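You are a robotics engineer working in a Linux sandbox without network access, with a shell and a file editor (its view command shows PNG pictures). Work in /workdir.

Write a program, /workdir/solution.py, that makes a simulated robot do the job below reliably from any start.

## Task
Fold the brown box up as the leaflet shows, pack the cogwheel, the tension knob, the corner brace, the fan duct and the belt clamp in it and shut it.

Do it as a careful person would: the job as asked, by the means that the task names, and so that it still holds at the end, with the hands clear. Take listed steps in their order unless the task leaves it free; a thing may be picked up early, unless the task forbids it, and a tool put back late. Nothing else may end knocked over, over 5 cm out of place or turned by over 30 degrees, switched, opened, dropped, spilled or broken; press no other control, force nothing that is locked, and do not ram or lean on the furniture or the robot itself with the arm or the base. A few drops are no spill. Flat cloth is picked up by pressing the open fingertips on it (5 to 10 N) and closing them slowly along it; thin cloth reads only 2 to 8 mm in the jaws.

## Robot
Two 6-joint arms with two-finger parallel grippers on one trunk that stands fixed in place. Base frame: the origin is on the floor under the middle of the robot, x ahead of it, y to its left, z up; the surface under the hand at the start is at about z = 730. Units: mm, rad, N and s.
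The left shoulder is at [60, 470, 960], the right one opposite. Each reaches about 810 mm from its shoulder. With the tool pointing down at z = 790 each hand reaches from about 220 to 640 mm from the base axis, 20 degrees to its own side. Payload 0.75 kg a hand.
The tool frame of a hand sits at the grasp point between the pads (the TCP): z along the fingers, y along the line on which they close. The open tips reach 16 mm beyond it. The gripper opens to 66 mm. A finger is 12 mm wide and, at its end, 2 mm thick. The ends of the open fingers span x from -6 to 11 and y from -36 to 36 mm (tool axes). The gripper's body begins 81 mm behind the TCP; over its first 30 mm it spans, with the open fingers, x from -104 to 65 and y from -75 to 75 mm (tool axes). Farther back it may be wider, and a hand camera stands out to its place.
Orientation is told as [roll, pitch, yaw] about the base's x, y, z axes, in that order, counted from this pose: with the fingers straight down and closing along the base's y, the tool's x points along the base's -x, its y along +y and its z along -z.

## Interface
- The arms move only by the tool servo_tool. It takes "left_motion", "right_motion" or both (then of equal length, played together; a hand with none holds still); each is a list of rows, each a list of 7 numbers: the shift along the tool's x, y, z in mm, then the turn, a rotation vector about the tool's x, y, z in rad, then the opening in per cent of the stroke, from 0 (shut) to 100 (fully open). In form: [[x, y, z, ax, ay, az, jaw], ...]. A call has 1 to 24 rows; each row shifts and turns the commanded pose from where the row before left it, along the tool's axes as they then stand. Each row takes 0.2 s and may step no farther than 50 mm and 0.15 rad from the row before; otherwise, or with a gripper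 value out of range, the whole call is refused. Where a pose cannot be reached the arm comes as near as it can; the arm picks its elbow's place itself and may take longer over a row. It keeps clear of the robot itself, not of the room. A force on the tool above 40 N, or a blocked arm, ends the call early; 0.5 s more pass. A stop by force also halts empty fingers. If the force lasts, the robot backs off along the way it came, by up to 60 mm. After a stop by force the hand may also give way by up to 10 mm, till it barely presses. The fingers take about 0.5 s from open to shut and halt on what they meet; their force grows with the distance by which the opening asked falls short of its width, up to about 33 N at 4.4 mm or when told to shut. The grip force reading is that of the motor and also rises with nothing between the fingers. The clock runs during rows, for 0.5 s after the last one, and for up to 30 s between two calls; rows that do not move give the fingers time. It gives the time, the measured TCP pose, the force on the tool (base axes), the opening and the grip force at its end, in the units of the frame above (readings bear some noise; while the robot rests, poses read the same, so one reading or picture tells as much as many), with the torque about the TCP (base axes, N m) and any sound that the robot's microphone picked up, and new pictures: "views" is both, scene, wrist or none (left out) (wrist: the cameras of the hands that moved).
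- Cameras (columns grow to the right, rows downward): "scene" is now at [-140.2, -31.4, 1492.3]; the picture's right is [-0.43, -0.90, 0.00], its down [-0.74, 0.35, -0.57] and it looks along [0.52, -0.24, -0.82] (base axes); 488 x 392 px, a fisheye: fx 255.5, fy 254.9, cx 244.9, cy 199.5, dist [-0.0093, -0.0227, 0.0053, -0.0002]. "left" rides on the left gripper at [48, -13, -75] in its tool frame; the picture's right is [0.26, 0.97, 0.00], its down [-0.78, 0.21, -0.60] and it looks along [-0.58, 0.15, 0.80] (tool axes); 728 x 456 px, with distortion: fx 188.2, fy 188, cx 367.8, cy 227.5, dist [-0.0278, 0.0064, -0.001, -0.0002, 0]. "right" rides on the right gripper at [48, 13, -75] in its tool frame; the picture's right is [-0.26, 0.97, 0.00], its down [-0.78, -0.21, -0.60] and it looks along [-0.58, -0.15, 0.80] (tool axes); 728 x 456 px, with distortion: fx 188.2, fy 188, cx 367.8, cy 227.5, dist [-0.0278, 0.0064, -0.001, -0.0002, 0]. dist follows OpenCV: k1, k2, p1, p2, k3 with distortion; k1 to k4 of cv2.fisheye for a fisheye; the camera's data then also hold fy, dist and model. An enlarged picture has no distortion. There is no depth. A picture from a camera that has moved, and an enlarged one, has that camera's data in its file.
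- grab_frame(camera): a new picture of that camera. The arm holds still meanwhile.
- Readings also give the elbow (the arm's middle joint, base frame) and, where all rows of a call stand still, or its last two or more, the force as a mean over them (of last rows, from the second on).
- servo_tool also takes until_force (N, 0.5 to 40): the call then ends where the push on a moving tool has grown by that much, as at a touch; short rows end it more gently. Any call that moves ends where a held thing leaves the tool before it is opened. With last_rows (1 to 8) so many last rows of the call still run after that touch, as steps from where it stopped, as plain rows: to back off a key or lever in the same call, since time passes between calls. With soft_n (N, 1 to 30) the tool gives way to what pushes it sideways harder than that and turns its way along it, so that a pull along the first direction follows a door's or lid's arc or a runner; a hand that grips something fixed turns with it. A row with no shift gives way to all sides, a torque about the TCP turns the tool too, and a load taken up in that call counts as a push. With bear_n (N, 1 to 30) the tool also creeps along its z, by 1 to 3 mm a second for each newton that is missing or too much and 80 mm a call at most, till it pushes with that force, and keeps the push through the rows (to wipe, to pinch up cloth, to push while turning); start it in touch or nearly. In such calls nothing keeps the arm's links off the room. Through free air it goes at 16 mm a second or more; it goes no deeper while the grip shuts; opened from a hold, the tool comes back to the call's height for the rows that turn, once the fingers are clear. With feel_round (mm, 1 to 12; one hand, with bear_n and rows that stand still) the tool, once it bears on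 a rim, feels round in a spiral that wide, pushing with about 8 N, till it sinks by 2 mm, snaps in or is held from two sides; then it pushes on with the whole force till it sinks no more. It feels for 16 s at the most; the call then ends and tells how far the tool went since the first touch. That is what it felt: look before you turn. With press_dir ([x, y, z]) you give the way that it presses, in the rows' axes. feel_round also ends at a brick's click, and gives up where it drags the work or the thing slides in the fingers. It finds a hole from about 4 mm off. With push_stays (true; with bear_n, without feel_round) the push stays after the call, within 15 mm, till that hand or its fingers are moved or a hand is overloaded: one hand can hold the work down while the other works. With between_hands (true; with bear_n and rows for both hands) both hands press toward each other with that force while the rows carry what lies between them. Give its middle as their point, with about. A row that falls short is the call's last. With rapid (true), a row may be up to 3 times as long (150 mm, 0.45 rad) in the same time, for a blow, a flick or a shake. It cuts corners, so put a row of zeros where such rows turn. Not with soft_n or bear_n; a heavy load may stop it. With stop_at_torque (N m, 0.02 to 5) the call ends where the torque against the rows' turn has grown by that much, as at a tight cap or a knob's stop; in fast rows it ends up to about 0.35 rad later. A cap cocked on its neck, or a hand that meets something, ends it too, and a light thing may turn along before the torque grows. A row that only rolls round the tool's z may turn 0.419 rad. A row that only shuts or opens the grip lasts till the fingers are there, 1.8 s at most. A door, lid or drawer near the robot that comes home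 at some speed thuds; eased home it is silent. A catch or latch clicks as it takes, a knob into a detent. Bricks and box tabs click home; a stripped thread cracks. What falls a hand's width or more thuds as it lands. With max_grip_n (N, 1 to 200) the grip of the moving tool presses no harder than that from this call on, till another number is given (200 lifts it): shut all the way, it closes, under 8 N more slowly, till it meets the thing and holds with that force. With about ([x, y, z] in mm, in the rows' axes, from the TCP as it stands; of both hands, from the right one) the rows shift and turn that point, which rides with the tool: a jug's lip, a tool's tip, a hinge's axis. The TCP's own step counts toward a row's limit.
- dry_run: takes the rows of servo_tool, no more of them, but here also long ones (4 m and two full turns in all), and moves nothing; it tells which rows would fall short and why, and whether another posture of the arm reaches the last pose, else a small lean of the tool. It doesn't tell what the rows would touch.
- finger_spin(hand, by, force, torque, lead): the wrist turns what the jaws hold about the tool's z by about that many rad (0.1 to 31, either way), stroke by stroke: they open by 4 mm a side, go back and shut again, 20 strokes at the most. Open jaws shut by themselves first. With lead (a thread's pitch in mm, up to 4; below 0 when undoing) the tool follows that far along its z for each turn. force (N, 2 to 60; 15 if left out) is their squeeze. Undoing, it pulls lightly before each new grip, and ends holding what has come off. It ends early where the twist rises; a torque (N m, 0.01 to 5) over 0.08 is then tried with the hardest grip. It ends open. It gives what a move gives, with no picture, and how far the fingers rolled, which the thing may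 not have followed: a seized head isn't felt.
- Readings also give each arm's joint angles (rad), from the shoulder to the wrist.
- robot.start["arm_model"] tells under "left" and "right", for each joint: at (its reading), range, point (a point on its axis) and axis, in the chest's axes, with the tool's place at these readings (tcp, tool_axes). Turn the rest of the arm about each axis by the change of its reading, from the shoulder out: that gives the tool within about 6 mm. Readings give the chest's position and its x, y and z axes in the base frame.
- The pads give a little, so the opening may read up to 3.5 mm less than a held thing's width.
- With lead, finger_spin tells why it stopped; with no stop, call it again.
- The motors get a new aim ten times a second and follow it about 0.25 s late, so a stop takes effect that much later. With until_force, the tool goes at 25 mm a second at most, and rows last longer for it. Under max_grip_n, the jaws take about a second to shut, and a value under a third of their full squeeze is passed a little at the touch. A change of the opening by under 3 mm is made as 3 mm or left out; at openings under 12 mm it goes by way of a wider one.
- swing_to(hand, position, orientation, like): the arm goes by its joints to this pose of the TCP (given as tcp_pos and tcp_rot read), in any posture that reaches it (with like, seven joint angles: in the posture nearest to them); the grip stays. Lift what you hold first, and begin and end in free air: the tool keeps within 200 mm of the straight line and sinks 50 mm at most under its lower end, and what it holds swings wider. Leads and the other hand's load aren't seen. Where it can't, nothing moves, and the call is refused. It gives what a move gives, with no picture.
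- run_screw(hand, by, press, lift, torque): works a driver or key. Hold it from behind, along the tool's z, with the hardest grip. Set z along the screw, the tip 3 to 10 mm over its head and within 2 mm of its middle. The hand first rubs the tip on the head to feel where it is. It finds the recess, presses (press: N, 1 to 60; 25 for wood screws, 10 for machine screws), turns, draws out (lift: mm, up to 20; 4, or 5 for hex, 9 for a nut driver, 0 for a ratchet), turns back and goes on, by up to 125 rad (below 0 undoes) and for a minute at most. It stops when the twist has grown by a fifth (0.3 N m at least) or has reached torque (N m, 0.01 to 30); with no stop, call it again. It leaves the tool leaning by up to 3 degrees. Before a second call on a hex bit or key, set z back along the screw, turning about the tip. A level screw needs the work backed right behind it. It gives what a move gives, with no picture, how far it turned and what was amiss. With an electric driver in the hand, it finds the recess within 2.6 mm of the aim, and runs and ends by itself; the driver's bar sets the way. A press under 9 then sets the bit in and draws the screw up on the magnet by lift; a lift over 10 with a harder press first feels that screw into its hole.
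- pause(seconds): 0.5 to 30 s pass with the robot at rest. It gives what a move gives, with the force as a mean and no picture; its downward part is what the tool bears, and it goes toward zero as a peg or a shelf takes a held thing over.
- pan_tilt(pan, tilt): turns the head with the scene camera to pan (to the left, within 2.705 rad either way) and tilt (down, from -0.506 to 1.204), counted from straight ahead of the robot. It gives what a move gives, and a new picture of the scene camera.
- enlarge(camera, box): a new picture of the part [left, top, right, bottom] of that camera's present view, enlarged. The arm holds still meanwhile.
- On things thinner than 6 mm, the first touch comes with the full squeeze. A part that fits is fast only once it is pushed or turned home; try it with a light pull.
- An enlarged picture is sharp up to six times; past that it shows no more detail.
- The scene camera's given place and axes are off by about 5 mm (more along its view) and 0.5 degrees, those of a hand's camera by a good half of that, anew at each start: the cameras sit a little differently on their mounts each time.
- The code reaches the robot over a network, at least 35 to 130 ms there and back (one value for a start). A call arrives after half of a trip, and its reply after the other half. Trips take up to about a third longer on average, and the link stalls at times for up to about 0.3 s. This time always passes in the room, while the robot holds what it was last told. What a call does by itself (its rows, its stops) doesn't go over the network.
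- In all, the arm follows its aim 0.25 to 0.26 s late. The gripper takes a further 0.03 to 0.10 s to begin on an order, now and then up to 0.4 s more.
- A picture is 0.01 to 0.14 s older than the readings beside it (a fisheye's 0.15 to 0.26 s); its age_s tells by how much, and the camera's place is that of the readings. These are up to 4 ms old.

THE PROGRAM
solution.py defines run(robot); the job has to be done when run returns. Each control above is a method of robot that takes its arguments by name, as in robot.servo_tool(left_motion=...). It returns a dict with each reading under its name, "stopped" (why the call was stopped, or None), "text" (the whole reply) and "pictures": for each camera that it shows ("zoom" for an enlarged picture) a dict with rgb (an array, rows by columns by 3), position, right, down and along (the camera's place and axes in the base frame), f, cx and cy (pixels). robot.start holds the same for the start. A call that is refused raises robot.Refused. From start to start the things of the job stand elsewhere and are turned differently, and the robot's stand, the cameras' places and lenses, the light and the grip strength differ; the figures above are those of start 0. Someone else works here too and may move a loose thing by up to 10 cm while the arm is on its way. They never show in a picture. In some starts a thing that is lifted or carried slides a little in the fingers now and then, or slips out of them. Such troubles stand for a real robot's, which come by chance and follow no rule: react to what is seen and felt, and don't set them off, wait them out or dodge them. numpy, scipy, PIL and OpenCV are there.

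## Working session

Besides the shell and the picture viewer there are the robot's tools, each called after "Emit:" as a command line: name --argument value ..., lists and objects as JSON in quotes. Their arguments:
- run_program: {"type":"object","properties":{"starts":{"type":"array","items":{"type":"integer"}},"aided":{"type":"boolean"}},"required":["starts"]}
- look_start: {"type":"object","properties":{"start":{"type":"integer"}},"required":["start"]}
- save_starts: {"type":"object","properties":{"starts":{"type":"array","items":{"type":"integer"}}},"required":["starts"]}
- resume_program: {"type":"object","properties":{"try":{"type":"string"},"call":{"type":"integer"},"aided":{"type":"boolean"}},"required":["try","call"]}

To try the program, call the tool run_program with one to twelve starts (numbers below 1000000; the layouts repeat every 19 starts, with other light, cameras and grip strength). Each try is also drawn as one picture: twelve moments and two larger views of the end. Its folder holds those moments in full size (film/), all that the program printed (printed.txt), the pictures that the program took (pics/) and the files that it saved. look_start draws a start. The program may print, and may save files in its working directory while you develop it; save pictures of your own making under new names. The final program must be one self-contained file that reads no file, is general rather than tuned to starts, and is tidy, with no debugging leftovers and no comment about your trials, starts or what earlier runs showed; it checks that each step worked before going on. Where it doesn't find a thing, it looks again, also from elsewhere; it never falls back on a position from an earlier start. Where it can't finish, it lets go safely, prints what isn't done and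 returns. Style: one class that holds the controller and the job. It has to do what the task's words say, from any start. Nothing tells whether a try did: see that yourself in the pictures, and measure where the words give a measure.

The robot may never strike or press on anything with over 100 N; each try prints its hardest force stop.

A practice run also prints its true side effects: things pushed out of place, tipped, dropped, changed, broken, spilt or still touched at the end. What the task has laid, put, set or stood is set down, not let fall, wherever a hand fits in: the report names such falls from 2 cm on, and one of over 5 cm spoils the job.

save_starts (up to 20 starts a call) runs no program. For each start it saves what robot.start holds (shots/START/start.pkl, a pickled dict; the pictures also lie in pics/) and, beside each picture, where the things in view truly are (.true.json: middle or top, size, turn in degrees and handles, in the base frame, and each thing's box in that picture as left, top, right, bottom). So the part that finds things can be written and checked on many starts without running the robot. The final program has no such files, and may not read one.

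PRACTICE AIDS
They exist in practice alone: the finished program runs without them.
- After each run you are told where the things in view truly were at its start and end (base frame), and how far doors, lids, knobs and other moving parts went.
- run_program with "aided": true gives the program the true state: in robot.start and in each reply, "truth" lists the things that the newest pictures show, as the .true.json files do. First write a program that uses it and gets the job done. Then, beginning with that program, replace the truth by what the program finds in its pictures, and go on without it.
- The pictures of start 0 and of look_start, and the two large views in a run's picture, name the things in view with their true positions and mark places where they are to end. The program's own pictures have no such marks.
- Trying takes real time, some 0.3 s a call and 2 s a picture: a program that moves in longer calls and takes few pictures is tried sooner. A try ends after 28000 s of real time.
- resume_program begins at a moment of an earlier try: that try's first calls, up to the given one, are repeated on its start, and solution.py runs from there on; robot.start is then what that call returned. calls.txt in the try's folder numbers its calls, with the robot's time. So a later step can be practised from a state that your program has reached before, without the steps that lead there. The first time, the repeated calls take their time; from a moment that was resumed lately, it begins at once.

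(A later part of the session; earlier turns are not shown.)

```bash
cd /workdir; ls; wc -l src/*
```

```text
R.pkl
__pycache__
a1.py
a10.py
a11.py
a12.py
a13.py
a2.py
a3.py
a4.py
a5.py
a6.py
a7.py
a8.py
a9.py
b1.py
c1.py
c2.py
c3.py
c4.py
calfit.pkl
d1.py
d10.py
d11.py
d12.py
d13.py
d14.py
d2.py
d3.py
d4.py
d5.py
d6.py
d7.py
d8.py
d9.py
lay.py
lg
m2.py
mk.sh
mk2.sh
mock0.py
mock1.py
old
pics
plot.py
pr
runs
sheet.py
shots
solution.py
src
start0
t2.py
tools.py
v
vw.py
    53 src/base.py
   205 src/ctl.py
    67 src/dev.py
   104 src/dev2.py
    28 src/e1.py
    40 src/e2.py
    69 src/find.py
    53 src/fit0.py
   152 src/fold.py
   334 src/head.py
   120 src/job.py
    20 src/lev.py
    44 src/lid.py
    51 src/look.py
    85 src/match.py
   172 src/parts.py
   116 src/roll.py
   189 src/see.py
    33 src/vis.py
    19 src/x1.py
     9 src/x10.py
     5 src/x11.py
     9 src/x12.py
     8 src/x13.py
    35 src/x14.py
    17 src/x15.py
    12 src/x16.py
    33 src/x17.py
     5 src/x18.py
    14 src/x19.py
    21 src/x2.py
     8 src/x20.py
     3 src/x21.py
     4 src/x22.py
     7 src/x23.py
     4 src/x24.py
     2 src/x25.py
    11 src/x26.py
    10 src/x27.py
     6 src/x28.py
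     8 src/x29.py
    23 src/x3.py
    21 src/x4.py
    18 src/x5.py
    28 src/x6.py
    17 src/x7.py
     7 src/x8.py
     8 src/x9.py
    33 src/y1.py
  2340 total
```

```bash
cd /workdir; cat src/head.py
```

```text
"""Folds the flat brown box as its leaflet shows, packs five parts in it and shuts it."""
from contextlib import suppress
from itertools import product

import cv2
import numpy as np
from scipy.ndimage import gaussian_filter1d
from scipy.spatial import cKDTree
from scipy.spatial.transform import Rotation

cv2.setNumThreads(1)

# ---- the robot (mm, rad; joints: waist, shoulder, elbow, forearm roll, wrist pitch, wrist roll)
HANDS = ("right", "left")
SIDE = {"right": 1, "left": -1}
UPPER_ARM, ELBOW_KINK, FOREARM, HAND_LENGTH = 305.85, 0.196, 300.0, 200.0
JOINT_LOW = np.array([-3.05, -1.81, 0.3, -3.05, -1.83, -3.05])
JOINT_HIGH = np.array([3.05, 1.22, 3.1, 3.05, 2.19, 3.05])
JOINT_STIFFNESS = np.array([120.0, 200, 230, 50, 50, 20])     # N m / rad
DOWN = np.diag([-1.0, 1.0, -1.0])
STROKE, TIP = 66.0, 16.0
TABLE = 730.0
PLATE_EDGE, PLATE_TOP = 190.0, 840.0                          # the robot's own mounting plate, with a margin
LEAFLET_FOOT = 535.0                                          # a leaning leaflet may stand from here on
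HAND_HULL = np.array([(x, y, z) for x in (-35, 27) for y in (-78, 78) for z in (-72, -105)]
                     + [(58, 0, -70), (-107, 20, -88), (-107, -20, -88), (-107, 0, -130)], float)
OPEN_FINGER = np.array([(x, y, 18) for x in (-8, 14) for y in (31, 39)] + [(x, y, -40) for x in (-30, 27) for y in (31, 80)], float)
X, Y, Z = np.eye(3)
DEG = np.pi / 180

# ---- the blank, lying flat: x across it, y toward the front wall, z up from the table
CARD = 3.0


def both_sides(name, parent, hinge, axis, outline):
    """The far (+x) panel and its mirror image, the near (-x) one."""
    return {name + s: (parent + s if parent == "side" else parent, (k * hinge[0], hinge[1]),
                       (axis[0], k * axis[1]), [(k * x, y) for x, y in outline])
            for s, k in (("+", 1), ("-", -1))}


def across(*half):
    return list(half) + [(-x, y) for x, y in reversed(half)]


# name: (parent, point on the crease, axis of the fold, outline)
PANELS = {
    "base": (None, (0, 0), (1, 0), across((86.5, -81.5), (86.5, 81.5))),
    **both_sides("side", "base", (86.5, 0), (0, -1), [(86.5, -78), (131.5, -78), (131.5, 78.3), (86.5, 78.3)]),
    **both_sides("front ear", "side", (0, 78.3), (1, 0),
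                 [(89.5, 78.3), (129.5, 78.3), (129.5, 118), (120, 137), (89.5, 137)]),
    **both_sides("back ear", "side", (0, -78), (-1, 0),
                 [(89.5, -78), (129.5, -78), (129.5, -109.5), (120, -130), (89.5, -130)]),
    "front": ("base", (0, 81.5), (1, 0), across((87, 81.5), (87, 126.6))),
    "top": ("front", (0, 126.6), (1, 0), across((84, 126.6), (84, 133.4))),
    "inner": ("top", (0, 133.4), (1, 0),
              across((83.5, 133.4), (80.5, 176), (64, 176), (62, 179.5), (32, 179.5), (30, 176))),
    "back": ("base", (0, -81.5), (-1, 0), across((87, -81.5), (87, -127))),
    "lid": ("back", (0, -127), (-1, 0), across((82, -127), (82, -279))),
    **both_sides("wing", "lid", (82, 0), (0, -1),
                 [(82, -132), (95, -140), (107, -153), (118.5, -172), (118.5, -257), (82, -270)]),
    "flap": ("lid", (0, -279), (-1, 0), across((77, -279), (66, -315))),
}
# the panels that are lifted from the table: the middle of the crease and the length to the free edge
FLAPS = {"side+": ((86.5, 0), 45), "side-": ((-86.5, 0), 45), "wing+": ((82, -215), 36.5),
         "wing-": ((-82, -215), 36.5), "flap": ((0, -279), 36), "inner": ((0, 130), 46)}
# the dark creases, slits and slots of the flat blank: (from, to, width)
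DARK_LINES = [((-25, 81.5), (25, 81.5), 5), ((-84, -81.5), (84, -81.5), 5), ((-80, 130), (80, 130), 11),
              ((-80, -126.3), (80, -126.3), 6), ((-76, -278), (76, -278), 5)] + [
    ((k * a[0], a[1]), (k * b[0], b[1]), w) for k in (1, -1) for a, b, w in (
        ((86.5, -76), (86.5, 76), 5), ((90, 78.4), (129, 78.4), 5), ((90, -78), (129, -78), 5),
        ((81.6, -134), (81.6, -268), 5), ((88.3, 80), (88.3, 126), 2.5), ((88.3, -80), (88.3, -126), 2.5),
        ((31, 75.2), (64, 75.2), 3.5))]

# for each panel the points to look at, and from which side
LOOKOUTS = {"side": [((128, 0), (1, 0))], "wing": [((115, -215), (1, 0))], "flap": [((0, -312), (0, -1))],
            "front ear": [((0, 120), (0, 1))], "back ear": [((0, -120), (0, -1))],
            "inner": [((0, 165), (0, 1)), ((0, 40), (0, -1))], "base": [], "back": [((0, -40), (0, 1))], "lid": [((0, 85), (0, 1))]}
# where the box is slid to, so that the arms reach what they work on: (x, y) of its middle
NEAR_EDGE_SPOT, EAR_SPOT, INNER_SPOT, FRONT_SPOT = (390, -162), (365, -185), (335, -130), (335, -100)
BACK_SPOT, PACKING_SPOT = (325, -108), (335, -10)
PLACES_IN_BOX = [(48, -32), (-48, -32), (48, 26), (-48, 26), (0, -3)]


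# ---- the parts
def prism(outline, height):
    return [(x, y, z) for x, y in outline for z in (0, height)]


def disc(radius, height):
    return prism([(radius * np.cos(a), radius * np.sin(a)) for a in np.arange(24) * 15 * DEG], height)


# name: (colour as shares of red, green and blue, with the wood's as white; corners;
#        grips as (x, y, heading of the closing line, width))
PARTS = {
    "cogwheel": ((0.10, 0.27, 0.63), disc(20.5, 11) + disc(8, 17), [(0, 0, a, 40) for a in range(0, 180, 15)]),
    "tension knob": ((0.64, 0.16, 0.21), disc(17, 17), [(0, 0, a, 33) for a in range(0, 180, 15)]),
    "corner brace": ((0.19, 0.47, 0.34), prism([(-20, -20), (20, -20), (20, -12), (-12, 20), (-20, 20)], 18),
                     [(0, -15, 0, 40), (-15, 0, 90, 40)]),
    "fan duct": ((0.57, 0.34, 0.09), prism([(-19, -20), (19, -20), (19, 1), (11, 20), (-11, 20), (-19, 1)], 17),
                 [(0, -8, 0, 38), (0, 0, 90, 40)]),
    "belt clamp": ((0.42, 0.44, 0.14), prism(across((21, -12), (21, 12)), 17), [(0, 0, 90, 24), (0, 0, 0, 42)]),
}
WOOD, GREY = (0.333, 0.333, 0.333), (0.24, 0.31, 0.45)
PART_GRIP = 20


class Unfinished(Exception):
    """A step could not be done."""


class Stopped(Exception):
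    """A motion was cut short, or can't be made."""


def vec(*v):
    return np.array(v, float)


def unit(v):
    return v / np.linalg.norm(v, axis=-1, keepdims=True)


def turn(v):
    """The rotation matrix of a rotation vector."""
    return cv2.Rodrigues(np.asarray(v, float))[0]


def rotvec(R):
    return Rotation.from_matrix(R).as_rotvec()


def frame(R=None, p=(0, 0, 0)):
    T = np.eye(4)
    T[:3, 3] = p
    if R is not None:
        T[:3, :3] = R
    return T


def apply(T, points):
    return np.asarray(points, float) @ T[:3, :3].T + T[:3, 3]


def about(point, v):
    """The motion that turns by the rotation vector v about a point."""
    R = turn(v)
    return frame(R, point - R @ point)


def blend(A, B, s):
    return frame(A[:3, :3] @ turn(s * rotvec(A[:3, :3].T @ B[:3, :3])), A[:3, 3] + s * (B[:3, 3] - A[:3, 3]))


def on_table(x, y, yaw=0.0):
    return frame(turn(Z * yaw), (x, y, TABLE))


def raised(T, height):
    return frame(p=Z * height) @ T


def shoulder(hand):
    return vec(60, -470 * SIDE[hand], 960)


def chain(hand, q):
    """The tool's pose, and each joint's axis and a point on it."""
    s, root = SIDE[hand], shoulder(hand)
    waist = turn(Z * s * q[0])
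    elbow = root + waist @ vec(np.sin(q[1] + ELBOW_KINK), 0, np.cos(q[1] + ELBOW_KINK)) * UPPER_ARM
    fore = waist @ turn(Y * (q[1] + q[2]))
    wrist = elbow + fore[:, 2] * FOREARM
    rolled = fore @ turn(Z * s * q[3])
    R = rolled @ turn(Y * q[4]) @ turn(Z * s * q[5])
    axes = np.array([s * Z, waist[:, 1], waist[:, 1], s * fore[:, 2], rolled[:, 1], s * R[:, 2]])
    return frame(R, wrist + R[:, 2] * HAND_LENGTH), axes, np.array([root, root, elbow, wrist, wrist, wrist])


def solve_joints(hand, T, like):
    """The joint angles for a tool pose that lie nearest to `like`, or None beyond reach."""
    s = SIDE[hand]
    w = T[:3, 3] - T[:3, 2] * HAND_LENGTH - shoulder(hand)
    c = (w @ w - UPPER_ARM ** 2 - FOREARM ** 2) / (2 * UPPER_ARM * FOREARM)
    if abs(c) > 1:
        return None
    waist, bend = np.arctan2(w[1], w[0]), np.arccos(c)
    lift = np.arctan2(np.hypot(w[0], w[1]), w[2]) - np.arctan2(FOREARM * np.sin(bend), UPPER_ARM + FOREARM * c)
    M = (turn(Z * waist) @ turn(Y * (lift + bend))).T @ T[:3, :3]
    options = []
    for k in (1, -1):
        q = vec(s * waist, lift - ELBOW_KINK, bend + ELBOW_KINK, s * np.arctan2(k * M[1, 2], k * M[0, 2]),
                k * np.arccos(np.clip(M[2, 2], -1, 1)), s * np.arctan2(k * M[2, 1], -k * M[2, 0]))
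        options.append(q)
    return min(options, key=lambda q: abs(q[3] - like[3]) + abs(q[4] - like[4]))


def gravity(hand, q):
    """The torque (N m) that the arm's weight puts on each joint."""
    T, axes, at = chain(hand, q)
    load = np.zeros(6)
    for mass, centre, last in ((0.8, (at[0] + at[2]) / 2, 2), (0.7, (at[2] + at[3]) / 2, 3),
                               (0.9, at[3] + T[:3, 2] * 80, 5)):
        arm = centre - at[:last]
        load[:last] += mass * 9.81e-3 * (arm[:, 0] * axes[:last, 1] - arm[:, 1] * axes[:last, 0])
    return load


def tool_pose(tip, along, closing, style=(1, 0)):
    """The pose with the point between the fingertips at `tip`, the fingers `along` and closing as told.

    A style rolls the hand half round (-1) and tilts it about the closing line."""
    flip, tilt = style
    z = unit(np.asarray(along, float))
    y = unit(closing - z * (closing @ z))
    R = turn(y * tilt) @ np.array([np.cross(flip * y, z), flip * y, z]).T
    return frame(R, tip - z * 6 * abs(np.sin(tilt)) - R[:, 2] * TIP)


def panel_frames(angles):
    """Each panel's motion from the flat blank, for the given crease angles."""
    frames = {"base": np.eye(4)}
    for name, (parent, point, axis, _) in PANELS.items():
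        if parent:
            frames[name] = frames[parent] @ about(vec(*point, CARD / 2), vec(*axis, 0) * angles.get(name, 0))
    return frames


def front_angles(front, fold, top=None):
    """The three creases of the front; unless told, the first crease takes the most of a fold over the wall's top."""
    top = np.interp(fold / DEG, (0, 40, 125), (0, 12, 90)) * DEG if top is None else top
    return {"front": front, "top": top, "inner": fold - top}


def on_lid(back, lid, y, clear=0.0):
    """(y, z) in the box of a point of the lid, or that far outside it."""
    return apply(panel_frames({"back": back, "lid": lid})["lid"], (0, y, -clear))[1:]


def underside(radius, angle):
    """The point (x, z) on the outer face of a flap, this far from its crease."""
    return vec(radius * np.cos(angle) + CARD / 2 * np.sin(angle), CARD / 2 * (1 - np.cos(angle)) + radius * np.sin(angle))


def camera_pose(picture):
    u, _, vt = np.linalg.svd(np.array([picture["right"], picture["down"], picture["along"]], float).T)
    return frame(u @ vt, picture["position"])


def project(picture, pose, points):
    """The pixels of points for a camera at `pose`; points out of its field land far outside."""
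    c = (np.asarray(points, float) - pose[:3, 3]) @ pose[:3, :3]
    depth = np.maximum(c[..., 2], 1e-3)
    x, y = c[..., 0] / depth, c[..., 1] / depth
    r2 = np.clip(x * x + y * y, 1e-12, 9)
    k = picture.get("dist")
    if picture.get("model") == "radial":
        g = 1 + r2 * (k[0] + r2 * (k[1] + r2 * k[4]))
        x, y = x * g + 2 * k[2] * x * y + k[3] * (r2 + 2 * x * x), y * g + k[2] * (r2 + 2 * y * y) + 2 * k[3] * x * y
    elif picture.get("model") == "fisheye":
        t = np.arctan(np.sqrt(r2))
        g = t * (1 + k[0] * t ** 2 + k[1] * t ** 4 + k[2] * t ** 6 + k[3] * t ** 8) / np.sqrt(r2)
        x, y = x * g, y * g
    pixels = np.stack([x * picture["f"] + picture["cx"], y * picture.get("fy", picture["f"]) + picture["cy"]], -1)
    return np.where((r2 < 9)[..., None], pixels, -1e4)


def sample(image, pixels):
    flat = pixels.reshape(len(pixels), -1, 2).astype(np.float32)
    return cv2.remap(image, flat, None, cv2.INTER_LINEAR).reshape(pixels.shape[:-1] + image.shape[2:])


def brown_shades(picture):
    """The log brightness of a picture, and where it shows card or wood."""
    rgb = picture["rgb"].astype(np.float32)
    r, g, b = rgb.transpose(2, 0, 1)
    grey = rgb.mean(2)
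    brown = ((r > b * 1.15) & (r < g * 1.55) & (r > g) & (grey > 45)).astype(np.uint8)
    brown = cv2.erode(cv2.morphologyEx(brown, cv2.MORPH_CLOSE, np.ones((7, 7))), np.ones((5, 5)))
    return np.log(grey + 5), brown.astype(np.float32)


def table_grid(low, high, step, height):
    x, y = np.meshgrid(*(np.arange(a, b, step) for a, b in zip(low, high)), indexing="ij")
    return np.stack([x, y, np.full_like(x, TABLE + height, float)], -1)


def colour_map(view, grid, dimmest=0.55, sheen=0.0):
    """What each point of a grid looks like: a part (by its number), wood (5) or anything else (6).

    Bright points may be paler than a part's colour by the share `sheen`."""
    picture = view[0]
    wood = np.median(picture["rgb"][brown_shades(picture)[1] > 0], axis=0)
    rgb = sample(np.float32(picture["rgb"] / wood), project(*view, grid))
    shares, light = rgb / (rgb.sum(2, keepdims=True) + 1e-6), rgb.mean(2)

    def distance(colour, paler=0.0):
        return ((shares - np.float32(vec(*colour) * (1 - paler) + vec(*GREY) * paler)) ** 2).sum(2)

    distances = [np.minimum(distance(c), distance(c, sheen) + (light < 0.6)) if sheen else distance(c) for c, _, _ in PARTS.values()]
    nearest = np.argmin(distances + [distance(WOOD), distance(GREY)], axis=0)
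    return np.where(light > np.where(nearest == 5, dimmest, 0.17), nearest, 6)


def blobs(mask, grid, least):
    """The outlines, on the grid's plane, of the patches of a mask that cover at least so many square mm."""
    mask = cv2.morphologyEx(np.uint8(mask), cv2.MORPH_OPEN, np.ones((3, 3)))
    mask = cv2.morphologyEx(mask, cv2.MORPH_CLOSE, np.ones((5, 5)))
    cell = (grid[1, 0, 0] - grid[0, 0, 0]) ** 2
    return [grid[c[:, 0, 1], c[:, 0, 0], :2] for c in cv2.findContours(mask, cv2.RETR_EXTERNAL, cv2.CHAIN_APPROX_SIMPLE)[0]
            if cv2.contourArea(c) * cell > least]


def fit_part(corners, outline, view):
    """The misfit (mm) and the pose of a part whose silhouette on the table has that outline."""
    eye = view[1][:3, 3]
    blur = 1.3 * np.linalg.norm(eye - (*outline[0], TABLE)) / view[0]["f"]
    ways = np.array([turn(Z * a)[:2, 0] for a in np.arange(36) * 10 * DEG])
    yaws = np.arange(0, 360, 2) * DEG
    turned = np.array([corners @ turn(Z * a).T for a in yaws])
    scale = ((eye[2] - TABLE) / (eye[2] - TABLE - turned[..., 2]))[..., None]
    seen, at = (outline @ ways.T).max(0) + blur, np.tile(outline.mean(0), (len(yaws), 1))
    for _ in range(4):
        misfit = seen - ((eye[:2] + (turned[..., :2] + at[:, None] - eye[:2]) * scale) @ ways.T).max(1)
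        at += misfit @ ways * 2 / len(ways) / scale.mean()
    misfit = np.sqrt((misfit ** 2).mean(1))
    best = misfit.argmin()
    return misfit[best], on_table(*at[best], yaws[best])


def depth_in(polygon, point):
    """How far a point lies inside a polygon; below zero outside."""
    return cv2.pointPolygonTest(polygon, (float(point[0]), float(point[1])), True)
```

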